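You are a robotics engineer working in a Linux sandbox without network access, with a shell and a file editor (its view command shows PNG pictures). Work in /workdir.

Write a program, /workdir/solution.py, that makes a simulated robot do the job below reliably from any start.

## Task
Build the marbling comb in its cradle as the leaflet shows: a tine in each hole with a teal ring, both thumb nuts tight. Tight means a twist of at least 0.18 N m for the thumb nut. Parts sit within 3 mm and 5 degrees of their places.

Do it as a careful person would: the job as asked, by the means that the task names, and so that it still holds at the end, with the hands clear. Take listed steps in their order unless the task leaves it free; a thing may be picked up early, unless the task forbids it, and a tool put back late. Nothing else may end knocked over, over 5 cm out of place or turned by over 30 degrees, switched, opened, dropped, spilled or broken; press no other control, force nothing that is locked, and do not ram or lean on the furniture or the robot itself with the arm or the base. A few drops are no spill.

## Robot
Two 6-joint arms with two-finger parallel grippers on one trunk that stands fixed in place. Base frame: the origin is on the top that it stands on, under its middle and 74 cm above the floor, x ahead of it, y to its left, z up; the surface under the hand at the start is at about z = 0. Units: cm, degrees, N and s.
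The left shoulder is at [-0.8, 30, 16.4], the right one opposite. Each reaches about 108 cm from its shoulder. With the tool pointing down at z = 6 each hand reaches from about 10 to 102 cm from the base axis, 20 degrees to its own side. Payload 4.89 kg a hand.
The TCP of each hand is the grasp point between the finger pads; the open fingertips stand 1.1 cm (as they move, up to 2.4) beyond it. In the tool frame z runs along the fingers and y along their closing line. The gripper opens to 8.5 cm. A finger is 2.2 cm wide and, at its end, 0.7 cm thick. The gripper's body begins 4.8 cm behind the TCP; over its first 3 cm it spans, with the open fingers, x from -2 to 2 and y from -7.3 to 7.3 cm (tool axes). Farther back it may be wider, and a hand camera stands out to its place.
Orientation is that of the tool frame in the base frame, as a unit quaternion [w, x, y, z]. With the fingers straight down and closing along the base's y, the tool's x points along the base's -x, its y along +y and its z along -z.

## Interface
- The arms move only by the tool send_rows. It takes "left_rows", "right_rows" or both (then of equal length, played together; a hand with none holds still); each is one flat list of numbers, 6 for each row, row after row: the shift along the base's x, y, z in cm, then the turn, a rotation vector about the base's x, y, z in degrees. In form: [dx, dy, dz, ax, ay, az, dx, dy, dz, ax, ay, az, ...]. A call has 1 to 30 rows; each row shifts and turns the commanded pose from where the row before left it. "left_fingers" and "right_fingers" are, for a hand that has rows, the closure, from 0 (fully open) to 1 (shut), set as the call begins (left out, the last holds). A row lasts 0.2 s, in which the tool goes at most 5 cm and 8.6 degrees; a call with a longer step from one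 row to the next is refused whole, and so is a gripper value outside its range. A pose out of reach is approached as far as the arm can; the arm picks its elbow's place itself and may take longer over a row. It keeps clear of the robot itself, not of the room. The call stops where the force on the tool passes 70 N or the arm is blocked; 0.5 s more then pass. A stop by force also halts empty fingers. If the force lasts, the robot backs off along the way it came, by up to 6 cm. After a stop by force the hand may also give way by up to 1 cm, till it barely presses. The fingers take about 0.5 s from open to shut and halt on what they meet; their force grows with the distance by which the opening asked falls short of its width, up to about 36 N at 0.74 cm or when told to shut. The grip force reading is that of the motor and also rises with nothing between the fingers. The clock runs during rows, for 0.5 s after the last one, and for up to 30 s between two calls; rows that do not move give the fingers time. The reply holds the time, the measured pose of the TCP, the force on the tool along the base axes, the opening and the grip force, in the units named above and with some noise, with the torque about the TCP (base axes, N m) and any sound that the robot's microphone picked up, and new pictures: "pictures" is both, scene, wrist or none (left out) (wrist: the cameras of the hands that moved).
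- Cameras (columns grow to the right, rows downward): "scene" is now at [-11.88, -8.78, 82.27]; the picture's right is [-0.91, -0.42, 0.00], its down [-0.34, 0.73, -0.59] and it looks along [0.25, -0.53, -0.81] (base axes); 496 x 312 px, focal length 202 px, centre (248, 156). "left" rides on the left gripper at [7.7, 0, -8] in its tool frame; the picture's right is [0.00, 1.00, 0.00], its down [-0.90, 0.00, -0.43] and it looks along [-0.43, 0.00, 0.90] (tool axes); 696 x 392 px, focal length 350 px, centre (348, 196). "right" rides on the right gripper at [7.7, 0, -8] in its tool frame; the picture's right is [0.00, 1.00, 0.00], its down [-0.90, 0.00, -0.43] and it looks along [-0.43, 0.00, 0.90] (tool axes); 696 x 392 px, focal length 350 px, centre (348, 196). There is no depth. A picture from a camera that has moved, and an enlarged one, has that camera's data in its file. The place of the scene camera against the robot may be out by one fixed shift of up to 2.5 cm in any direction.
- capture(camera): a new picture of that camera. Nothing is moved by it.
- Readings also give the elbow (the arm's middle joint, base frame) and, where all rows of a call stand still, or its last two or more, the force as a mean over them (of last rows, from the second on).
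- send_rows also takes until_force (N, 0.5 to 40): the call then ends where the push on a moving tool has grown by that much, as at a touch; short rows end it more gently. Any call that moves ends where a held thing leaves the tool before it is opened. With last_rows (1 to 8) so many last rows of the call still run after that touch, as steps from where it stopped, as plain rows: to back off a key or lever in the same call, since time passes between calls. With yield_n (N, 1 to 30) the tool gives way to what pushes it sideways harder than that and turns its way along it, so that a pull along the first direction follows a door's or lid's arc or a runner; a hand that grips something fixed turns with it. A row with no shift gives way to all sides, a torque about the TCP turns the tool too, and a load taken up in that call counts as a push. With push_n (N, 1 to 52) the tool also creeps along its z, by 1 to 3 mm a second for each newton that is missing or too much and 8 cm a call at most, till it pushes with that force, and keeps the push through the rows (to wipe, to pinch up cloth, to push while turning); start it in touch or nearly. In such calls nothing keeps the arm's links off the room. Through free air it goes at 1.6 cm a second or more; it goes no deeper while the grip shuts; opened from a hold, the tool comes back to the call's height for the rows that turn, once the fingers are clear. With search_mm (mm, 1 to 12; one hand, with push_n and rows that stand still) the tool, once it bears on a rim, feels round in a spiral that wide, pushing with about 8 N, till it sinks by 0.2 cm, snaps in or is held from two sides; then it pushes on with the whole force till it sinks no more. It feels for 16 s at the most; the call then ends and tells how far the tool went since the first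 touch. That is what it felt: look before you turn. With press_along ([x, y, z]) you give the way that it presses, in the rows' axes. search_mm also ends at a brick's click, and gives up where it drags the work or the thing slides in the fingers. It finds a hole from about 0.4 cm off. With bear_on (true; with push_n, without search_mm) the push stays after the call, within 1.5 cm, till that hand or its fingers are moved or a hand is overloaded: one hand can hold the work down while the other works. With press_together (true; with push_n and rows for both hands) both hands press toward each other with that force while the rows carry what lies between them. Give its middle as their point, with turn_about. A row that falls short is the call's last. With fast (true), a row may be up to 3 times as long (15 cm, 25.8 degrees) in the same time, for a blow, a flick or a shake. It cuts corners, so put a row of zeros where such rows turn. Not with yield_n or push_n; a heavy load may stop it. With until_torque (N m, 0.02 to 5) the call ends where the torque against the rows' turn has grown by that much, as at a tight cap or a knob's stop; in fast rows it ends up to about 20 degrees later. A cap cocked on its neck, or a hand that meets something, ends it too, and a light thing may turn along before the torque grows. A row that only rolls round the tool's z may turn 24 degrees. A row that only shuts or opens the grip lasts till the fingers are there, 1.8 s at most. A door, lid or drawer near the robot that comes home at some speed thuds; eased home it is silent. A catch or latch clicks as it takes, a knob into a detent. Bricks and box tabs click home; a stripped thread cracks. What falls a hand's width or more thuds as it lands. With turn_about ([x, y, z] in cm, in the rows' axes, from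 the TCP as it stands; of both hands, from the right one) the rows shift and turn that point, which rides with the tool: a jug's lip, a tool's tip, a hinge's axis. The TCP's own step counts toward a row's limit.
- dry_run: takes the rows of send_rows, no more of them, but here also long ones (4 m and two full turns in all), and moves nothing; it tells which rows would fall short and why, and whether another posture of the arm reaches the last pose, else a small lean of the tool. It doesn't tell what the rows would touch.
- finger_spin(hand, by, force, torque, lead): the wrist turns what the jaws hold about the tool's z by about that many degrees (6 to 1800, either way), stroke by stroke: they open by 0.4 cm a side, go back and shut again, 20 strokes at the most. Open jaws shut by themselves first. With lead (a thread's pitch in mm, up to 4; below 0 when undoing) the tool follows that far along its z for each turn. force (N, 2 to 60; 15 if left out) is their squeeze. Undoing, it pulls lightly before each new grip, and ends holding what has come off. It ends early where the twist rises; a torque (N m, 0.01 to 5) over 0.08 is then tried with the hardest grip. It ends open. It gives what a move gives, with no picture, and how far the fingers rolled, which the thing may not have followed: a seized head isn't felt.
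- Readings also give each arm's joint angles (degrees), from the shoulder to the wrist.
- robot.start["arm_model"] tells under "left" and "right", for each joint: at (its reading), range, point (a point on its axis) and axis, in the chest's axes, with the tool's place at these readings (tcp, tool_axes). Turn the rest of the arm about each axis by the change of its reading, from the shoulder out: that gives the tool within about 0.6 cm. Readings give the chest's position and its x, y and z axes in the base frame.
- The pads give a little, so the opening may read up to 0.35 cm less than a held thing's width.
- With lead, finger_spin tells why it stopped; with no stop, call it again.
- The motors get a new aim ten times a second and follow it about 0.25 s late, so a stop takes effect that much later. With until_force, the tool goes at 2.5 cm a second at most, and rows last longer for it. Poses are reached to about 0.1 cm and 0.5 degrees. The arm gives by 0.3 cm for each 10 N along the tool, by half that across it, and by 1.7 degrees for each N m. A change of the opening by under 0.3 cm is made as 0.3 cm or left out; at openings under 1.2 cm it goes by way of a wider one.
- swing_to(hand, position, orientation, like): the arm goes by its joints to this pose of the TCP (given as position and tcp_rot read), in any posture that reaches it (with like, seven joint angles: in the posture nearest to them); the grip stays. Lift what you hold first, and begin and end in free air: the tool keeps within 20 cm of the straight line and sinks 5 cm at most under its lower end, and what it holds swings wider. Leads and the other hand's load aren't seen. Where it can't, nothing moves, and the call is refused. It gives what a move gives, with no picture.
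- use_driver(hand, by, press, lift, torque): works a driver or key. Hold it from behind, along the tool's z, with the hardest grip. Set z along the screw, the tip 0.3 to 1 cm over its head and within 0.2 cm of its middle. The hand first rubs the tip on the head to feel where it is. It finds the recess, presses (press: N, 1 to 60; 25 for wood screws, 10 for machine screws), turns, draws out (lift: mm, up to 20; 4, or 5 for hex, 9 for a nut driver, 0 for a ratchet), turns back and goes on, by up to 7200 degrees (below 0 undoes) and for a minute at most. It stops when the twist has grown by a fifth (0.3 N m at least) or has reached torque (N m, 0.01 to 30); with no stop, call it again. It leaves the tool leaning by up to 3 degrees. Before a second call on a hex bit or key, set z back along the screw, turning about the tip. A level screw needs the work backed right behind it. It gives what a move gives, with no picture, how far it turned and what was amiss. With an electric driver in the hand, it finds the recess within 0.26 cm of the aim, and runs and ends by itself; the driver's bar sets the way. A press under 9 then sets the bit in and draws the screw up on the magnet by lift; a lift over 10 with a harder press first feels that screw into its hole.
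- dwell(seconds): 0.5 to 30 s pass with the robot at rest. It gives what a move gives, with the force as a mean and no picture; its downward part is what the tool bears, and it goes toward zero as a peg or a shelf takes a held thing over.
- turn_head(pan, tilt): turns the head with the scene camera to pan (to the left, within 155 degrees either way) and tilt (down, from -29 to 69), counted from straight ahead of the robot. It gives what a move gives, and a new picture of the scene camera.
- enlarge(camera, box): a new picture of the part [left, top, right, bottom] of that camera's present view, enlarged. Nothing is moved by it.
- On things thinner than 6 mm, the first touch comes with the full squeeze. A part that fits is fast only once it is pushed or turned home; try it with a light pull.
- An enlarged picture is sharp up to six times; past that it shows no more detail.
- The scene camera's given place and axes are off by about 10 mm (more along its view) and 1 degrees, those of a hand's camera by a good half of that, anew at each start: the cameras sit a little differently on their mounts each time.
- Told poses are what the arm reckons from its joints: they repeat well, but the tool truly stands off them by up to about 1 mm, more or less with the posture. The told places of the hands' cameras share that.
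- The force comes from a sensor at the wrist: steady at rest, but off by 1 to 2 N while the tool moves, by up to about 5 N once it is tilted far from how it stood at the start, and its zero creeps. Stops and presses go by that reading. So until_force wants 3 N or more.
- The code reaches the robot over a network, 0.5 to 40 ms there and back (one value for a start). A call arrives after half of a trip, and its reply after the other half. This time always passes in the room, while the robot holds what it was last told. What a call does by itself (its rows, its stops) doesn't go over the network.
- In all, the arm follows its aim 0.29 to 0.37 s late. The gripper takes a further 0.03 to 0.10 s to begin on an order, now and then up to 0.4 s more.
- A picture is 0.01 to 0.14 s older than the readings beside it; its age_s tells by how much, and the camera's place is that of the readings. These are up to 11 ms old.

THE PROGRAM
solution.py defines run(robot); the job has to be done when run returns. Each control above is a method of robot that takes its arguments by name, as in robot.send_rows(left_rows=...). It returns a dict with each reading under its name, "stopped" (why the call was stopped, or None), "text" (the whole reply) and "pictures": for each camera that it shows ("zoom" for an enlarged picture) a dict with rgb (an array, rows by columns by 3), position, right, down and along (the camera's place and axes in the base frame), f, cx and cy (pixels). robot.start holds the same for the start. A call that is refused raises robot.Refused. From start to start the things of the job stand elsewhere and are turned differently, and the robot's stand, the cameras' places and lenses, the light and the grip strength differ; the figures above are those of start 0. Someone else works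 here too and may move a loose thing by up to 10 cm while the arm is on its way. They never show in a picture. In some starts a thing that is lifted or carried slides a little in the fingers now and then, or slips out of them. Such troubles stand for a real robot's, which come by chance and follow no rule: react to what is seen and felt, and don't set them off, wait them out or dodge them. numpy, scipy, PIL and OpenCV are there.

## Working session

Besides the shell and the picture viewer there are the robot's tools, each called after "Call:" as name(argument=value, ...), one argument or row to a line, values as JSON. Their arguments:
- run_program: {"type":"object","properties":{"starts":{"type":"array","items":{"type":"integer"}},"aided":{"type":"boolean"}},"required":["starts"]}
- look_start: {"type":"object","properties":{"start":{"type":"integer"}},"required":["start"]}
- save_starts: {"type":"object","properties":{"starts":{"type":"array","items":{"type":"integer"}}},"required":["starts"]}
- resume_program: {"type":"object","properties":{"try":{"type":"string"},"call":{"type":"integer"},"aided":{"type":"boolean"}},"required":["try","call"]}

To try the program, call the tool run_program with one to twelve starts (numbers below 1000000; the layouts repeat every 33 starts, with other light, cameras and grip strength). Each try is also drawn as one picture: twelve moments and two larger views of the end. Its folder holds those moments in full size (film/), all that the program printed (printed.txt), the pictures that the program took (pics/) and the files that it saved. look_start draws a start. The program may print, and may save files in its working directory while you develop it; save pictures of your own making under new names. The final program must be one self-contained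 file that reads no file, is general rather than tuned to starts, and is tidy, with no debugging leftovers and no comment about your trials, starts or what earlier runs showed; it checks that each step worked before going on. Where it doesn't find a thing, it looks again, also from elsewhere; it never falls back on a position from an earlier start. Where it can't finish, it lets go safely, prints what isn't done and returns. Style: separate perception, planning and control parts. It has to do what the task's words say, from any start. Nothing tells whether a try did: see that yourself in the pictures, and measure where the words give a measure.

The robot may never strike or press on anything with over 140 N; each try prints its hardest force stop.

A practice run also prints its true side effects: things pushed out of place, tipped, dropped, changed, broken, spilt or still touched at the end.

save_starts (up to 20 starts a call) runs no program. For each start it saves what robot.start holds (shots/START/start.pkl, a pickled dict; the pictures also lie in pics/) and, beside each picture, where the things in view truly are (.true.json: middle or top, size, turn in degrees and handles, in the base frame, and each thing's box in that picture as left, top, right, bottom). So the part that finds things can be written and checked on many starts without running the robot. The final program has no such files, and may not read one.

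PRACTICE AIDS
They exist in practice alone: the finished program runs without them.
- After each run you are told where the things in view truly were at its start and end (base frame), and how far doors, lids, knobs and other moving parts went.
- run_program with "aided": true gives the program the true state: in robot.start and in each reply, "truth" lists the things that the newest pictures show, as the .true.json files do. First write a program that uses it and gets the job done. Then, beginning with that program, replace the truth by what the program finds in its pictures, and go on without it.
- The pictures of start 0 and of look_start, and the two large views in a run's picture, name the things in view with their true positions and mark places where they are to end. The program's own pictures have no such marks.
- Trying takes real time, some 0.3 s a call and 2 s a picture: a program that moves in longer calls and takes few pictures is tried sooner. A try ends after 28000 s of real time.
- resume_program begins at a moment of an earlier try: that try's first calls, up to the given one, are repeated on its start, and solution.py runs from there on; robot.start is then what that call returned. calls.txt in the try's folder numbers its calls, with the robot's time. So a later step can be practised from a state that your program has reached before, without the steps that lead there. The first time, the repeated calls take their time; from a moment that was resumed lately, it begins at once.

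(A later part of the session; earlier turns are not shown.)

Call:
run_program(
  starts=[4,5,6,7,8,9,10,11,12,13,14,23],
  aided=true,
)

```text
start 4: the program ran to its end; ended at 22 s after 21 calls; force stops 0; side effects: none; picture: runs/016_start4/film.png
truly, at the start (base frame, cm): comb spine middle [27.0, -16.1, 2.4], turned 14.0 degrees; comb tine middle [21.1, 1.7, 3.3], turned -84.0 degrees; comb tine middle [21.4, -2.3, 3.3], turned -84.0 degrees; comb tine middle [21.7, -6.3, 3.3], turned -84.0 degrees; comb tine middle [20.5, -62.8, 3.3], turned -67.0 degrees; comb handle bar middle [53.1, -68.4, 1.8], turned -123.0 degrees; thumb nut middle [31.5, -1.7, 0.7], turned -112.0 degrees; thumb nut middle [31.0, -53.9, 0.7], turned 147.0 degrees; comb leaflet middle [53.2, -27.2, 13.3], turned -96.0 degrees; tine holder middle [21.4, -2.3, 1.4], turned -86.0 degrees; walnut bow tie middle [34.0, 14.5, 0.7], turned 8.0 degrees; tine holder middle [22.2, -66.4, 1.4], turned -65.0 degrees; walnut bow tie middle [28.5, 14.5, 0.7], turned 3.0 degrees
truly, at the end (base frame, cm): comb spine middle [27.0, -16.1, 2.4], turned 14.0 degrees; comb tine middle [21.1, 1.7, 3.3], turned -84.0 degrees; comb tine middle [21.4, -2.3, 3.3], turned -84.0 degrees; comb tine middle [21.7, -6.3, 3.3], turned -84.0 degrees; comb tine middle [20.5, -62.8, 3.3], turned -67.0 degrees; comb tine middle [22.1, -66.5, 3.3], turned -67.0 degrees; comb handle bar middle [53.1, -68.4, 1.8], turned -123.0 degrees; thumb nut middle [31.5, -1.7, 0.7], turned -112.0 degrees; thumb nut middle [31.0, -53.9, 0.7], turned 147.0 degrees; comb leaflet middle [53.2, -27.2, 13.3], turned -96.0 degrees; walnut bow tie middle [34.0, 14.5, 0.7], turned 8.0 degrees; walnut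 bow tie middle [28.5, 14.5, 0.7], turned 3.0 degrees

start 5: the program ran to its end; ended at 22 s after 21 calls; force stops 0; side effects: none; picture: runs/016_start5/film.png
truly, at the start (base frame, cm): comb spine middle [26.4, -23.3, 2.4], turned -10.0 degrees; comb tine middle [34.9, -69.3, 3.3], turned -111.0 degrees; comb tine middle [33.5, -73.1, 3.3], turned -111.0 degrees; comb tine middle [32.2, -76.9, 3.3], turned -111.0 degrees; comb handle bar middle [35.3, -41.3, 1.8], turned -87.0 degrees; thumb nut middle [33.3, -6.4, 0.7], turned -69.0 degrees; thumb nut middle [29.3, -57.0, 0.7], turned 161.0 degrees; tine holder middle [23.9, -9.7, 1.4], turned -101.0 degrees; walnut bow tie middle [34.0, 9.5, 0.7], turned 8.0 degrees; tine holder middle [33.5, -73.1, 1.4], turned -109.0 degrees; walnut bow tie middle [28.5, 9.5, 0.7], turned 3.0 degrees; walnut bow tie middle [17.5, 9.5, 0.7], turned 4.0 degrees; short frame bar middle [23.0, 19.1, 0.9], turned -3.0 degrees
truly, at the end (base frame, cm): comb spine middle [26.4, -23.3, 2.4], turned -10.0 degrees; comb tine middle [24.7, -5.8, 3.3], turned -99.0 degrees; comb tine middle [24.0, -9.8, 3.3], turned -99.0 degrees; comb tine middle [23.2, -13.7, 3.3], turned -99.0 degrees; comb tine middle [34.9, -69.3, 3.3], turned -111.0 degrees; comb tine middle [33.5, -73.1, 3.3], turned -111.0 degrees; comb tine middle [32.2, -76.9, 3.3], turned -111.0 degrees; comb handle bar middle [35.3, -41.3, 1.8], turned -87.0 degrees; thumb nut middle [33.3, -6.4, 0.7], turned -69.0 degrees; thumb nut middle [29.3, -57.0, 0.7], turned 161.0 degrees; comb leaflet middle [53.9, -43.8, 13.3], turned -88.0 degrees; tine holder middle [23.9, -9.7, 1.4], turned -101.0 degrees; walnut bow tie middle [23.0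, 9.5, 0.7], turned -6.0 degrees; walnut bow tie middle [28.5, 9.5, 0.7], turned 3.0 degrees; walnut bow tie middle [17.5, 9.5, 0.7], turned 4.0 degrees; walnut bow tie middle [34.0, 9.5, 0.7], turned 8.0 degrees

start 6: the program ran to its end; ended at 20 s after 21 calls; force stops 0; side effects: none; picture: runs/016_start6/film.png
truly, at the start (base frame, cm): comb spine middle [14.9, -19.6, 2.4], turned -173.0 degrees; comb handle bar middle [37.7, -46.3, 1.8], turned 97.0 degrees; thumb nut middle [39.6, -28.3, 0.7], turned 120.0 degrees; thumb nut middle [27.5, -76.3, 0.7], turned -172.0 degrees; comb leaflet middle [54.5, -36.8, 13.3], turned -93.0 degrees; walnut bow tie middle [34.0, 9.5, 0.7], turned 8.0 degrees; walnut bow tie middle [28.5, 9.5, 0.7], turned 3.0 degrees
truly, at the end (base frame, cm): comb spine middle [14.9, -19.6, 2.4], turned -173.0 degrees; comb tine middle [25.5, -2.2, 3.3], turned -121.0 degrees; comb tine middle [23.4, -5.6, 3.3], turned -121.0 degrees; comb tine middle [12.5, -67.6, 3.3], turned -63.0 degrees; comb tine middle [14.3, -71.1, 3.3], turned -63.0 degrees; comb tine middle [16.3, -74.6, 3.3], turned -63.0 degrees; comb handle bar middle [37.7, -46.3, 1.8], turned 97.0 degrees; thumb nut middle [39.6, -28.3, 0.7], turned 120.0 degrees; thumb nut middle [27.5, -76.3, 0.7], turned -172.0 degrees; comb leaflet middle [54.5, -36.8, 13.3], turned -93.0 degrees

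start 7: the program ran to its end; ended at 18 s after 21 calls; force stops 0; side effects: none; picture: runs/016_start7/film.png
truly, at the start (base frame, cm): comb spine middle [33.2, -44.5, 2.4], turned 111.0 degrees; comb tine middle [30.7, -63.1, 3.3], turned -105.0 degrees; comb tine middle [29.8, -67.0, 3.3], turned -105.0 degrees; comb tine middle [29.0, -70.9, 3.3], turned -105.0 degrees; comb handle bar middle [12.7, -70.7, 1.8], turned 128.0 degrees; thumb nut middle [37.6, -23.2, 0.7], turned 93.0 degrees; thumb nut middle [41.2, -68.5, 0.7], turned -62.0 degrees; tine holder middle [33.5, -8.7, 1.4], turned -82.0 degrees; comb leaflet middle [54.1, -27.6, 13.3], turned -89.0 degrees; tine holder middle [29.8, -67.0, 1.4], turned -103.0 degrees
truly, at the end (base frame, cm): comb spine middle [33.2, -44.5, 2.4], turned 111.0 degrees; comb tine middle [33.0, -4.8, 3.3], turned -80.0 degrees; comb tine middle [33.5, -8.7, 3.3], turned -80.0 degrees; comb tine middle [34.0, -12.7, 3.3], turned -80.0 degrees; comb tine middle [29.0, -70.9, 3.3], turned -105.0 degrees; comb handle bar middle [12.7, -70.7, 1.8], turned 128.0 degrees; thumb nut middle [37.6, -23.2, 0.7], turned 93.0 degrees; thumb nut middle [41.2, -68.5, 0.7], turned -62.0 degrees; comb leaflet middle [54.1, -27.6, 13.3], turned -89.0 degrees; tine holder middle [33.5, -8.7, 1.4], turned -82.0 degrees

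start 8: the program ran to its end; ended at 21 s after 21 calls; force stops 0; side effects: none; picture: runs/016_start8/film.png
truly, at the start (base frame, cm): comb spine middle [24.7, -19.4, 2.4], turned 4.0 degrees; comb tine middle [30.6, -70.8, 3.3], turned -120.0 degrees; comb tine middle [28.6, -74.3, 3.3], turned -120.0 degrees; comb tine middle [26.8, -77.8, 3.3], turned -120.0 degrees; comb handle bar middle [28.8, -62.0, 1.8], turned 2.0 degrees; thumb nut middle [40.2, -69.9, 0.7], turned -9.0 degrees; tine holder middle [30.1, -6.0, 1.4], turned -77.0 degrees; comb leaflet middle [52.4, -34.4, 13.3], turned -91.0 degrees; tine holder middle [28.7, -74.3, 1.4], turned -118.0 degrees; short frame bar middle [23.0, 19.1, 0.9], turned -3.0 degrees
truly, at the end (base frame, cm): comb spine middle [24.7, -19.4, 2.4], turned 4.0 degrees; comb tine middle [29.2, -2.1, 3.3], turned -75.0 degrees; comb tine middle [30.1, -6.0, 3.3], turned -75.0 degrees; comb tine middle [31.0, -9.9, 3.3], turned -75.0 degrees; comb tine middle [30.6, -70.8, 3.3], turned -120.0 degrees; comb tine middle [28.6, -74.3, 3.3], turned -120.0 degrees; comb tine middle [26.8, -77.8, 3.3], turned -120.0 degrees; comb handle bar middle [28.8, -62.0, 1.8], turned 2.0 degrees; thumb nut middle [30.1, -47.8, 0.7], turned 84.0 degrees; thumb nut middle [40.2, -69.9, 0.7], turned -9.0 degrees; comb leaflet middle [52.4, -34.4, 13.3], turned -91.0 degrees; tine holder middle [30.1, -6.0, 1.4], turned -77.0 degrees; tine holder middle [28.7, -74.3, 1.4], turned -118.0 degrees

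start 9: the program ran to its end; ended at 23 s after 21 calls; force stops 0; side effects: none; picture: runs/016_start9/film.png
truly, at the start (base frame, cm): comb spine middle [14.1, -22.6, 2.4], turned 30.0 degrees; comb tine middle [12.3, -73.2, 3.3], turned -72.0 degrees; comb tine middle [13.5, -77.0, 3.3], turned -72.0 degrees; comb tine middle [15.0, -80.8, 3.3], turned -72.0 degrees; comb handle bar middle [27.0, -59.1, 1.8], turned -148.0 degrees; thumb nut middle [30.4, -36.4, 0.7], turned -126.0 degrees; thumb nut middle [22.0, -74.8, 0.7], turned 68.0 degrees; tine holder middle [25.2, -5.8, 1.4], turned -115.0 degrees; tine holder middle [13.6, -77.0, 1.4], turned -70.0 degrees; walnut bow tie middle [17.5, 9.5, 0.7], turned 4.0 degrees; short frame bar middle [23.0, 19.1, 0.9], turned -3.0 degrees
truly, at the end (base frame, cm): comb spine middle [14.1, -22.6, 2.4], turned 30.0 degrees; comb tine middle [26.9, -2.3, 3.3], turned -113.0 degrees; comb tine middle [25.2, -5.9, 3.3], turned -113.0 degrees; comb tine middle [23.5, -9.5, 3.3], turned -113.0 degrees; comb tine middle [12.3, -73.2, 3.3], turned -72.0 degrees; comb tine middle [13.5, -77.0, 3.3], turned -72.0 degrees; comb tine middle [15.0, -80.8, 3.3], turned -72.0 degrees; comb handle bar middle [27.0, -59.1, 1.8], turned -148.0 degrees; thumb nut middle [30.4, -36.4, 0.7], turned -126.0 degrees; thumb nut middle [22.0, -74.8, 0.7], turned 68.0 degrees; tine holder middle [13.6, -77.0, 1.4], turned -70.0 degrees; tine holder middle [25.2, -5.8, 1.4], turned -115.0 degrees; walnut bow tie middle [34.0, 9.5, 0.7], turned 8.0 degrees

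start 10: the program ran to its end; ended at 20 s after 21 calls; force stops 0; side effects: none; picture: runs/016_start10/film.png
truly, at the start (base frame, cm): comb spine middle [33.3, -29.3, 2.4], turned -60.0 degrees; comb tine middle [16.3, -70.1, 3.3], turned -95.0 degrees; comb tine middle [15.9, -78.1, 3.3], turned -95.0 degrees; comb handle bar middle [30.0, -55.1, 1.8], turned 72.0 degrees; thumb nut middle [27.1, 4.9, 0.7], turned 30.0 degrees; thumb nut middle [41.3, -75.8, 0.7], turned -120.0 degrees; tine holder middle [19.0, -6.7, 1.4], turned -115.0 degrees; short frame bar middle [23.0, 19.1, 0.9], turned -3.0 degrees; tine holder middle [16.1, -74.1, 1.4], turned -93.0 degrees; comb leaflet middle [54.3, -40.4, 13.3], turned -86.0 degrees
truly, at the end (base frame, cm): comb spine middle [33.3, -29.3, 2.4], turned -60.0 degrees; comb tine middle [20.8, -3.1, 3.3], turned -113.0 degrees; comb tine middle [19.1, -6.7, 3.3], turned -113.0 degrees; comb tine middle [17.4, -10.3, 3.3], turned -113.0 degrees; comb tine middle [16.3, -70.1, 3.3], turned -95.0 degrees; comb tine middle [16.0, -74.1, 3.3], turned -95.0 degrees; comb tine middle [15.9, -78.1, 3.3], turned -95.0 degrees; comb handle bar middle [30.0, -55.1, 1.8], turned 72.0 degrees; thumb nut middle [27.1, 4.9, 0.7], turned 30.0 degrees; thumb nut middle [41.3, -75.8, 0.7], turned -120.0 degrees; walnut bow tie middle [34.0, 9.5, 0.7], turned 8.0 degrees; walnut bow tie middle [28.5, 9.5, 0.7], turned 3.0 degrees; tine holder middle [19.0, -6.7, 1.4], turned -115.0 degrees; walnut bow tie middle [23.0, 9.5, 0.7], turned -6.0 degrees; walnut bow tie middle [17.5, 9.5, 0.7], turned 4.0 degrees; comb leaflet middle [54.3, -40.4, 13.3], turned -86.0 degrees

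start 11: the program ran to its end; ended at 25 s after 21 calls; force stops 0; side effects: none; picture: runs/016_start11/film.png
truly, at the start (base frame, cm): comb spine middle [37.0, -17.5, 2.4], turned -102.0 degrees; comb tine middle [26.4, -77.0, 3.3], turned -69.0 degrees; comb handle bar middle [32.2, -49.3, 1.8], turned 83.0 degrees; thumb nut middle [23.8, -18.5, 0.7], turned -112.0 degrees; walnut bow tie middle [34.0, 9.5, 0.7], turned 8.0 degrees; tine holder middle [24.8, -73.3, 1.4], turned -67.0 degrees; walnut bow tie middle [28.5, 9.5, 0.7], turned 3.0 degrees; tine holder middle [15.1, -16.5, 1.4], turned -56.0 degrees; comb leaflet middle [55.5, -36.6, 13.3], turned -82.0 degrees; short frame bar middle [23.0, 19.1, 0.9], turned -3.0 degrees
truly, at the end (base frame, cm): comb spine middle [37.0, -17.5, 2.4], turned -102.0 degrees; comb tine middle [12.9, -13.2, 3.3], turned -54.0 degrees; comb tine middle [15.1, -16.5, 3.3], turned -54.0 degrees; comb tine middle [23.3, -69.5, 3.3], turned -69.0 degrees; comb tine middle [24.8, -73.3, 3.3], turned -69.0 degrees; comb tine middle [26.4, -77.0, 3.3], turned -69.0 degrees; comb handle bar middle [32.2, -49.3, 1.8], turned 83.0 degrees; thumb nut middle [23.8, -18.5, 0.7], turned -112.0 degrees; thumb nut middle [14.3, -83.9, 0.7], turned -2.0 degrees; tine holder middle [24.8, -73.3, 1.4], turned -67.0 degrees; comb leaflet middle [55.5, -36.6, 13.3], turned -82.0 degrees; walnut bow tie middle [34.0, 9.5, 0.7], turned 8.0 degrees

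start 12: the program ran to its end; ended at 21 s after 21 calls; force stops 0; side effects: none; picture: runs/016_start12/film.png
truly, at the start (base frame, cm): comb spine middle [28.8, -20.8, 2.4], turned 101.0 degrees; comb handle bar middle [36.5, -51.7, 1.8], turned -94.0 degrees; thumb nut middle [37.8, -12.3, 0.7], turned -57.0 degrees; thumb nut middle [25.2, -72.0, 0.7], turned 162.0 degrees; comb leaflet middle [53.5, -43.8, 13.3], turned -95.0 degrees; tine holder middle [15.8, -2.7, 1.4], turned -110.0 degrees; short frame bar middle [23.0, 19.1, 0.9], turned -3.0 degrees; tine holder middle [15.6, -73.2, 1.4], turned -76.0 degrees
truly, at the end (base frame, cm): comb spine middle [28.8, -20.8, 2.4], turned 101.0 degrees; comb tine middle [17.3, 1.0, 3.3], turned -108.0 degrees; comb tine middle [15.9, -2.7, 3.3], turned -108.0 degrees; comb tine middle [14.5, -6.5, 3.3], turned -108.0 degrees; comb tine middle [16.5, -77.0, 3.3], turned -78.0 degrees; comb handle bar middle [36.5, -51.7, 1.8], turned -94.0 degrees; thumb nut middle [37.8, -12.3, 0.7], turned -57.0 degrees; thumb nut middle [25.2, -72.0, 0.7], turned 162.0 degrees; comb leaflet middle [53.5, -43.8, 13.3], turned -95.0 degrees; short frame bar middle [23.0, 27.1, 0.9], turned 3.0 degrees; short frame bar middle [23.0, 19.1, 0.9], turned -3.0 degrees; walnut bow tie middle [34.0, 9.5, 0.7], turned 8.0 degrees; walnut bow tie middle [28.5, 9.5, 0.7], turned 3.0 degrees; walnut bow tie middle [23.0, 9.5, 0.7], turned -6.0 degrees; frame leaflet middle [51.9, 45.0, 13.3], turned -90.0 degrees; walnut bow tie middle [17.5, 9.5, 0.7], turned 4.0 degrees

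start 13: the program ran to its end; ended at 22 s after 21 calls; force stops 0; side effects: none; picture: runs/016_start13/film.png
truly, at the start (base frame, cm): comb spine middle [6.5, -23.7, 2.4], turned -161.0 degrees; comb tine middle [13.0, -74.2, 3.3], turned -58.0 degrees; comb tine middle [15.2, -77.6, 3.3], turned -58.0 degrees; comb tine middle [17.5, -80.9, 3.3], turned -58.0 degrees; comb handle bar middle [31.6, -54.8, 1.8], turned 76.0 degrees; thumb nut middle [34.4, -33.3, 0.7], turned -137.0 degrees; thumb nut middle [9.2, -53.3, 0.7], turned 158.0 degrees; walnut bow tie middle [34.0, 9.5, 0.7], turned 8.0 degrees; tine holder middle [22.8, -6.3, 1.4], turned -101.0 degrees; walnut bow tie middle [28.5, 9.5, 0.7], turned 3.0 degrees; tine holder middle [15.3, -77.6, 1.4], turned -56.0 degrees; walnut bow tie middle [17.5, 9.5, 0.7], turned 4.0 degrees; short frame bar middle [23.0, 19.1, 0.9], turned -3.0 degrees
truly, at the end (base frame, cm): comb spine middle [6.5, -23.7, 2.4], turned -161.0 degrees; comb tine middle [23.6, -2.4, 3.3], turned -99.0 degrees; comb tine middle [22.9, -6.3, 3.3], turned -99.0 degrees; comb tine middle [22.2, -10.2, 3.3], turned -99.0 degrees; comb tine middle [13.0, -74.2, 3.3], turned -58.0 degrees; comb tine middle [15.2, -77.6, 3.3], turned -58.0 degrees; comb tine middle [17.5, -80.9, 3.3], turned -58.0 degrees; comb handle bar middle [31.6, -54.8, 1.8], turned 76.0 degrees; thumb nut middle [34.4, -33.3, 0.7], turned -137.0 degrees; thumb nut middle [9.2, -53.3, 0.7], turned 158.0 degrees; comb leaflet middle [52.9, -40.1, 13.3], turned -93.0 degrees; tine holder middle [15.3, -77.6, 1.4], turned -56.0 degrees

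start 14: the program ran to its end; ended at 29 s after 22 calls; force stops 0; side effects: none; picture: runs/016_start14/film.png
truly, at the start (base frame, cm): comb spine middle [21.2, -26.1, 2.4], turned -6.0 degrees; comb handle bar middle [33.1, -54.5, 1.8], turned 87.0 degrees; thumb nut middle [34.3, -13.0, 0.7], turned -15.0 degrees; thumb nut middle [40.4, -71.8, 0.7], turned -74.0 degrees; comb leaflet middle [52.5, -47.0, 13.3], turned -90.0 degrees; walnut bow tie middle [34.0, 4.5, 0.7], turned 8.0 degrees; walnut bow tie middle [28.5, 4.5, 0.7], turned 3.0 degrees; walnut bow tie middle [23.0, 4.5, 0.7], turned -6.0 degrees; tine holder middle [17.6, -11.3, 1.4], turned -61.0 degrees
truly, at the end (base frame, cm): comb spine middle [21.2, -26.1, 2.4], turned -6.0 degrees; comb tine middle [15.7, -7.8, 3.3], turned -59.0 degrees; comb tine middle [17.7, -11.3, 3.3], turned -59.0 degrees; comb tine middle [19.6, -14.8, 3.3], turned -59.0 degrees; comb tine middle [29.3, -72.9, 3.3], turned -109.0 degrees; comb tine middle [28.0, -76.8, 3.3], turned -109.0 degrees; comb tine middle [26.9, -80.6, 3.3], turned -109.0 degrees; comb handle bar middle [33.1, -54.5, 1.8], turned 87.0 degrees; thumb nut middle [34.3, -13.0, 0.7], turned -15.0 degrees; thumb nut middle [40.4, -71.8, 0.7], turned -74.0 degrees; tine holder middle [28.1, -76.8, 1.4], turned -107.0 degrees; tine holder middle [17.6, -11.3, 1.4], turned -61.0 degrees; walnut bow tie middle [28.5, 4.5, 0.7], turned 3.0 degrees; walnut bow tie middle [23.0, 4.5, 0.7], turned -6.0 degrees; walnut bow tie middle [17.5, 4.5, 0.7], turned 4.0 degrees; short frame bar middle [23.0, 14.1, 0.9], turned -3.0 degrees

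start 23: the program ran to its end; ended at 19 s after 21 calls; force stops 0; side effects: none; picture: runs/016_start23/film.png
truly, at the start (base frame, cm): comb spine middle [32.2, 29.8, 2.4], turned -39.0 degrees; comb tine middle [39.8, 47.7, 3.3], turned -121.0 degrees; comb tine middle [37.6, 44.3, 3.3], turned -121.0 degrees; comb tine middle [35.5, 41.0, 3.3], turned -121.0 degrees; comb handle bar middle [20.6, 9.8, 1.8], turned 16.0 degrees; thumb nut middle [55.8, 34.9, 0.7], turned -155.0 degrees; comb leaflet middle [40.9, 0.4, 13.3], turned -130.0 degrees; tine holder middle [37.6, 44.4, 1.4], turned -123.0 degrees; walnut bow tie middle [47.4, 58.0, 0.7], turned -41.0 degrees; walnut bow tie middle [51.3, 54.1, 0.7], turned -51.0 degrees; walnut bow tie middle [55.1, 50.2, 0.7], turned -42.0 degrees; short frame bar middle [58.1, 60.9, 0.9], turned -48.0 degrees; walnut bow tie middle [59.0, 46.3, 0.7], turned -37.0 degrees
truly, at the end (base frame, cm): comb spine middle [32.2, 29.8, 2.4], turned -39.0 degrees; comb tine middle [39.8, 47.7, 3.3], turned -121.0 degrees; comb tine middle [37.6, 44.3, 3.3], turned -121.0 degrees; comb tine middle [35.5, 41.0, 3.3], turned -121.0 degrees; comb handle bar middle [20.6, 9.8, 1.8], turned 16.0 degrees; thumb nut middle [55.8, 34.9, 0.7], turned -155.0 degrees; tine holder middle [37.6, 44.4, 1.4], turned -123.0 degrees; comb leaflet middle [40.9, 0.4, 13.3], turned -130.0 degrees; walnut bow tie middle [47.4, 58.0, 0.7], turned -41.0 degrees; walnut bow tie middle [51.3, 54.1, 0.7], turned -51.0 degrees; walnut bow tie middle [55.1, 50.2, 0.7], turned -42.0 degrees; short frame bar middle [58.1, 60.9, 0.9], turned -48.0 degrees
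```

```bash
cd /workdir; ls; ls dev dev/parts; wc -l dev/parts/*; cat dev/build.sh; cat dev/parts/00* dev/parts/10_geometry.py dev/parts/20_robot.py 2>/dev/null
```

```text
dev
mont.py
ortho.py
pics
runs
sheet.py
shots
solution.py
start0
survey.py
dev:
__pycache__
build.sh
capfit.py
capfit2.py
kin0.py
meas1.py
meas2.py
parts
plib.py
probe_an.py
rec.py
sol.py
t.py
t1.py
t2.py
t3.py
t4.py
t5.py
t6.py
t_kin.py
vis0.py
xb.py

dev/parts:
10_geometry.py
20_robot.py
30_parts.py
40_perception.py
50_planning.py
60_control.py
  195 dev/parts/10_geometry.py
  138 dev/parts/20_robot.py
  221 dev/parts/30_parts.py
  246 dev/parts/40_perception.py
  256 dev/parts/50_planning.py
  139 dev/parts/60_control.py
 1195 total
#!/bin/sh
cat /workdir/dev/parts/*.py > /workdir/dev/sol.py
"""Builds the marbling comb in its cradle: spine, tines, handle bar, thumb nuts.

Sections: geometry, robot model, parts, perception, planning, control, job.
Units are cm, degrees, N and N m.  A pose is a 4 x 4 matrix in the base frame;
most functions also take whole arrays of poses.
"""

from dataclasses import dataclass, field

import cv2
import numpy as np
from scipy.ndimage import gaussian_filter1d, map_coordinates
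from scipy.sparse.csgraph import dijkstra
from scipy.spatial.transform import Rotation


class Failure(Exception):
    """A step did not work out."""


class Dropped(Failure):
    """The held part has left the fingers."""


# =============================================================================
# Geometry
# =============================================================================

UP = np.array([0.0, 0.0, 1.0])


def vec(x, y, z):
    return np.stack(np.broadcast_arrays(x, y, z), -1).astype(float)


def dot(a, b):
    return np.einsum("...i,...i->...", a, b)


def norm(a):
    return np.sqrt(dot(a, a))


def unit(a):
    return a / (norm(a)[..., None] + 1e-12)


def frame(axes, origin):
    shape = np.broadcast_shapes(np.shape(axes)[:-2], np.shape(origin)[:-1])
    pose = np.zeros(shape + (4, 4))
    pose[..., :3, :3], pose[..., :3, 3], pose[..., 3, 3] = axes, origin, 1.0
    return pose


def shift(x=0.0, y=0.0, z=0.0):
    return frame(np.eye(3), vec(x, y, z))


def twist(step):
    """The pose for a shift and a rotation vector, six numbers in all."""
    step = np.asarray(step, float)
    turns = Rotation.from_rotvec(step[..., 3:].reshape(-1, 3), degrees=True)
    return frame(turns.as_matrix().reshape(step.shape[:-1] + (3, 3)), step[..., :3])


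def turn(x=0.0, y=0.0, z=0.0):
    rotation = vec(x, y, z)
    return twist(np.concatenate([0 * rotation, rotation], -1))


def flat(x, y, yaw=0.0, z=0.0):
    """An upright pose."""
    return shift(x, y, z) @ turn(z=yaw)


def inverse(pose):
    return np.linalg.inv(pose)


def origin(pose):
    return pose[..., :3, 3]


def yaw_of(pose):
    return np.degrees(np.arctan2(pose[..., 1, 0], pose[..., 0, 0]))


def tilt_of(pose):
    return np.degrees(np.arccos(np.clip(pose[..., 2, 2], -1, 1)))


def carry(pose, points):
    """Points (n x 3) given in a frame, as seen from outside it."""
    return np.asarray(points, float) @ np.swapaxes(pose[..., :3, :3], -1, -2) + pose[..., None, :3, 3]


def step_between(start, end):
    """Shift and rotation vector, in base axes, that lead from one pose to another."""
    axes = end[..., :3, :3] @ np.swapaxes(start[..., :3, :3], -1, -2)
    rotation = Rotation.from_matrix(axes.reshape(-1, 3, 3)).as_rotvec(degrees=True)
    return np.concatenate([origin(end) - origin(start), rotation.reshape(axes.shape[:-1])], -1)


def between(start, end, fractions):
    """Poses on the straight way from start to end."""
    steps = np.asarray(fractions)[:, None] * step_between(start, end)
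    return frame(twist(steps)[:, :3, :3] @ start[:3, :3], origin(start) + steps[:, :3])


def grid(*axes):
    """Every combination of the given values, one flat array for each axis."""
    return [a.ravel() for a in np.meshgrid(*axes, indexing="ij")]


def segment_distance(a, b, c, d):
    """Distance between the segments a-b and c-d."""
    u, v, w = b - a, d - c, a - c
    uu, uv, vv, uw, vw = dot(u, u) + 1e-9, dot(u, v), dot(v, v) + 1e-9, dot(u, w), dot(v, w)
    s = np.clip((uv * vw - vv * uw) / (uu * vv - uv * uv + 1e-9), 0, 1)
    t = np.clip((uv * s + vw) / vv, 0, 1)
    s = np.clip((uv * t - uw) / uu, 0, 1)
    return norm(w + s[..., None] * u - t[..., None] * v)


@dataclass
class Capsules:
    """Rounded rods from a to b (... x k x 3) with k radii."""

    a: np.ndarray
    b: np.ndarray
    radius: np.ndarray

    @classmethod
    def of(cls, rods):
        ends = np.broadcast_arrays(*[np.asarray(end, float) for rod in rods for end in rod[:2]])
        return cls(np.stack(ends[0::2], -2), np.stack(ends[1::2], -2), np.array([rod[2] for rod in rods], float))

    def rods(self):
        return [(self.a[..., k, :], self.b[..., k, :], r) for k, r in enumerate(self.radius)]

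    def __add__(self, other):
        return Capsules.of(self.rods() + other.rods())

    def __getitem__(self, index):
        return Capsules(self.a[..., index, :], self.b[..., index, :], self.radius[index])

    def moved(self, pose):
        return Capsules(carry(pose, self.a), carry(pose, self.b), self.radius)

    def gaps(self, other):
        """For each of these rods, the gap to the nearest of the other ones."""
        distance = segment_distance(self.a[..., :, None, :], self.b[..., :, None, :],
                                    other.a[..., None, :, :], other.b[..., None, :, :])
        return (distance - other.radius).min(-1) - self.radius

    def spheres(self):
        """Centres and radii of balls strung closely along the rods."""
        centres, radii = [], []
        for a, b, radius in self.rods():
            count = int(np.ceil(np.nanmax(norm(b - a), initial=0.0) / max(radius, 0.6))) + 1
            centres.append(a[..., None, :] + np.linspace(0, 1, count)[:, None] * (b - a)[..., None, :])
            radii += [radius] * count
        return np.concatenate(centres, -2), np.array(radii)


@dataclass
class Box:
    """A block with its middle at pose and the given half sizes."""

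    pose: np.ndarray
    half: np.ndarray

    @classmethod
    def standing(cls, length, width, bottom, top, x=0.0, y=0.0):
        return cls(shift(x, y, (bottom + top) / 2), np.array([length, width, top - bottom]) / 2)

    def moved(self, pose):
        return Box(pose @ self.pose, self.half)

    def local(self, points):
        return (points - origin(self.pose)) @ self.pose[:3, :3]

    def distance(self, points):
        over = np.abs(self.local(points)) - self.half
        return norm(np.maximum(over, 0)) + np.minimum(over.max(-1), 0)

    def blocks(self, eye, points):
        """Whether the block lies between the eye and each point."""
        start = self.local(eye)
        way = self.local(points) - start + 1e-9
        near, far = (-self.half - start) / way, (self.half - start) / way
        enter, leave = np.minimum(near, far).max(-1), np.maximum(near, far).min(-1)
        return (enter < leave) & (leave > 0) & (enter < 1)


# =============================================================================
# Robot model
# =============================================================================

SIDES = ("left", "right")
OTHER = {"left": "right", "right": "left"}
FULL_OPENING = 8.5
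CAMERA = frame(np.array([[0, -0.902, -0.431], [1, 0, 0], [0, -0.431, 0.902]]), [7.7, 0, -8])
HEAD_COLUMN = Capsules.of([((0, 0, 0), (0, 0, 4.7), 4.5), ((-7, 0, 9), (4, 0, 9), 1.5),
                           ((0, 0, 10), (-14, 0, 70), 1.0), ((-4, 0, 10), (-14.5, 0, 70), 1.5),
                           ((-13, 0, 76), (-13, 0, 84), 10.0)])
KEEP_OUT = 2.2  # the robot's own control holds its links this far apart


def finger_reach(opening):
    """How far the fingertips stand beyond the TCP."""
    return float(np.interp(opening, [0, 1.3, 2.5, 4.25, 6.5, 8.5], [2.42, 2.45, 2.39, 2.24, 1.8, 1.12]))


def finger_boxes(opening):
    """The fingers and the links behind them, in the tool frame."""
    tip, side = finger_reach(opening), opening / 2
    return [box for s in (-1, 1) for box in (
        Box.standing(2.2, 0.75, tip - 4.0, tip, y=s * (side + 0.375)),
        Box.standing(2.2, 1.6, tip - 6.0, tip - 1.8, y=s * (side + 0.8)),
        Box.standing(3.9, 5.6, -9.0, tip - 5.0, y=s * (side / 2 + 3.2)))]


def hand_shape(opening):
    """The hand at its true size, in the tool frame: the four fingertip rods first."""
    tip, side = finger_reach(opening), opening / 2
    span = 4.6 + 0.12 * opening
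    rods = [((x, s * (side + 0.37), tip - 0.37), (x, s * (side + 0.37), tip - 2.4), 0.42)
            for s in (-1, 1) for x in (-0.73, 0.73)]
    for s in (-1, 1):
        rods += [((0, s * (side + 0.7), tip - 2.8), (0, s * (side + 1.4), tip - 5.2), 1.2),
                 ((0, s * (side + 1.4), tip - 5.8), (0, s * span, -6.5), 1.9)]
    rods += [((0, -span, -7.5), (0, span, -7.5), 2.0), ((0, 0, -9.5), (0, 0, -14), 4.3),
             ((7.9, -1, -10), (7.9, 1, -10), 2.6)]
    return Capsules.of(rods)


def hand_keep_out(opening):
    """The hand as the robot's own control keeps it clear of the robot."""
    span, side, tip = 4.1 + 0.24 * opening, opening / 2, finger_reach(opening) - 1.6
    return Capsules.of([((0, 0, -14), (0, 0, -9.9), 4.3), ((0, -span, -6.2), (0, span, -6.2), 1.2),
                        ((0, side + 1, -4), (0, side, tip), 0.7), ((0, -side - 1, -4), (0, -side, tip), 0.7),
                        ((7.9, 0, -10.5), (7.9, 0, -10.5), 1.2)])


class Arm:
    """Kinematics and shape of one arm, elbow up and wrist over the hand.

    The left arm mirrors the right one, so both are reckoned as a right arm.
    """

    SHOULDER = np.array([6.0, -42.0, 16.4])
    UPPER, FORE, OFFSET, LINK, HAND = 42.5, 39.2, 13.4, 10.0, 24.2
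    LOWEST = np.array([-170.0, -95, 2, -66, -170, -175])
    HIGHEST = np.array([170.0, 112, 164, 273, 170, 175])
    # Links: foot, column, shoulder, upper arm, elbow, forearm and three at the wrist.
    TRUE_RADII = np.array([7.6, 6.0, 6.0, 5.0, 6.0, 4.0, 4.2, 4.2, 4.2])
    KEEP_OUT_RADII = np.array([9.5, 6.3, 7.3, 5.0, 6.9, 3.8, 5.4, 3.9, 4.3])
    ROOT, MOVING, WRIST, SHOULDERS, OUTER = slice(0, 4), slice(2, None), slice(6, None), slice(2, 4), slice(4, None)

    def __init__(self, side):
        self.mirror = np.array([1.0, 1.0 if side == "right" else -1.0, 1.0])
        self.foot = self.SHOULDER * self.mirror * [1, 1, 0]

    @staticmethod
    def _axes(heading, pitch):
        """Directions aside from the arm's plane, and forward and down in it."""
        ahead, aside = vec(np.cos(heading), np.sin(heading), 0), vec(-np.sin(heading), np.cos(heading), 0)
        cos, sin = np.cos(pitch)[..., None], np.sin(pitch)[..., None]
        return aside, cos * ahead - sin * UP, -sin * ahead - cos * UP

    def _chain(self, joints):
        q = np.radians(np.moveaxis(np.asarray(joints, float), -1, 0))
        elbow = self.SHOULDER - self.UPPER * self._axes(q[0], q[1])[2]
        wrist = elbow - self.FORE * self._axes(q[0], q[1] + q[2])[2]
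        aside, forward, down = self._axes(q[0], q[1] + q[2] - q[3])
        cos5, sin5, cos6, sin6 = (f(a)[..., None] for a in q[4:] for f in (np.cos, np.sin))
        z = sin5 * down + cos5 * aside
        x = sin6 * (sin5 * aside - cos5 * down) - cos6 * forward
        return elbow, wrist, aside, forward, x, z

    def pose(self, joints):
        _, wrist, aside, forward, x, z = self._chain(joints)
        place = wrist + self.OFFSET * aside + self.LINK * forward + self.HAND * z
        x, z = x * self.mirror, z * self.mirror
        return frame(np.stack([x, np.cross(z, x), z], -1), place * self.mirror)

    def joints(self, pose):
        """The joint angles for a pose of the TCP; not-a-number where it is out of reach."""
        x, z = pose[..., :3, 0] * self.mirror, pose[..., :3, 2] * self.mirror
        reach = origin(pose) * self.mirror - self.HAND * z - self.SHOULDER
        with np.errstate(invalid="ignore", divide="ignore"):
            heading = np.arctan2(reach[..., 1], reach[..., 0]) - np.arcsin(self.OFFSET / norm(reach[..., :2]))
            heading = (heading + np.pi) % (2 * np.pi) - np.pi
            aside, ahead, _ = self._axes(heading, np.zeros_like(heading))
            pitch = np.arctan2(-dot(z, ahead), -z[..., 2])
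            _, forward, down = self._axes(heading, pitch)
            q5 = np.arccos(np.clip(dot(z, aside), -1, 1))
            q6 = np.arctan2(dot(x, aside) * np.sin(q5) - dot(x, down) * np.cos(q5), -dot(x, forward))
            wrist = reach - self.LINK * forward
            out, up = dot(wrist, ahead), wrist[..., 2]
            q3 = np.arccos((out ** 2 + up ** 2 - self.UPPER ** 2 - self.FORE ** 2) / (2 * self.UPPER * self.FORE))
            q2 = np.arctan2(out, up) - np.arctan2(self.FORE * np.sin(q3), self.UPPER + self.FORE * np.cos(q3))
        return np.degrees(np.stack([heading, q2, q3, q2 + q3 - pitch, q5, q6], -1))

    def links(self, joints, radii):
        elbow, wrist, aside, forward, _, z = self._chain(joints)
        shoulder, turning = self.SHOULDER, wrist + self.OFFSET * aside
        hand = turning + self.LINK * forward
        ends = [(shoulder - 16.4 * UP, shoulder - 12.6 * UP), (shoulder - 16 * UP, shoulder + 1.5 * UP),
                (shoulder + 3.8 * aside, shoulder + 15.8 * aside), (shoulder + 13.8 * aside, elbow + 13.8 * aside),
                (elbow + 2.7 * aside, elbow + 16 * aside), (elbow + 0.7 * aside, wrist + 0.7 * aside),
                (wrist - 1.3 * aside, wrist + 12.7 * aside), (turning - forward, hand + forward),
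                (hand - 1.8 * z, hand + 8.2 * z)]
        return Capsules.of([(a * self.mirror, b * self.mirror, r) for (a, b), r in zip(ends, radii)])

    def slack(self, joints):
        """About how many cm the arm stands from its joint stops and singular postures."""
        _, wrist, _, forward, _, _ = self._chain(joints)
        out = dot(wrist + self.LINK * forward - self.SHOULDER, self._axes(np.radians(joints[..., 0]), np.zeros(()))[1])
        stops = np.minimum(joints - self.LOWEST, self.HIGHEST - joints).min(-1)
        return np.min([(stops - 1.5) / 1.5, (joints[..., 2] - 14) / 5, (60 - np.abs(joints[..., 4] - 90)) / 4,
                       (out - 7) / 2], 0)


ARMS = {side: Arm(side) for side in SIDES}


def tool_axes(yaw, lean):
    """Fingers down, the camera facing along yaw; then leant so that the fingers point that way."""
    return turn(z=yaw) @ turn(y=180 - np.asarray(lean, float))
```

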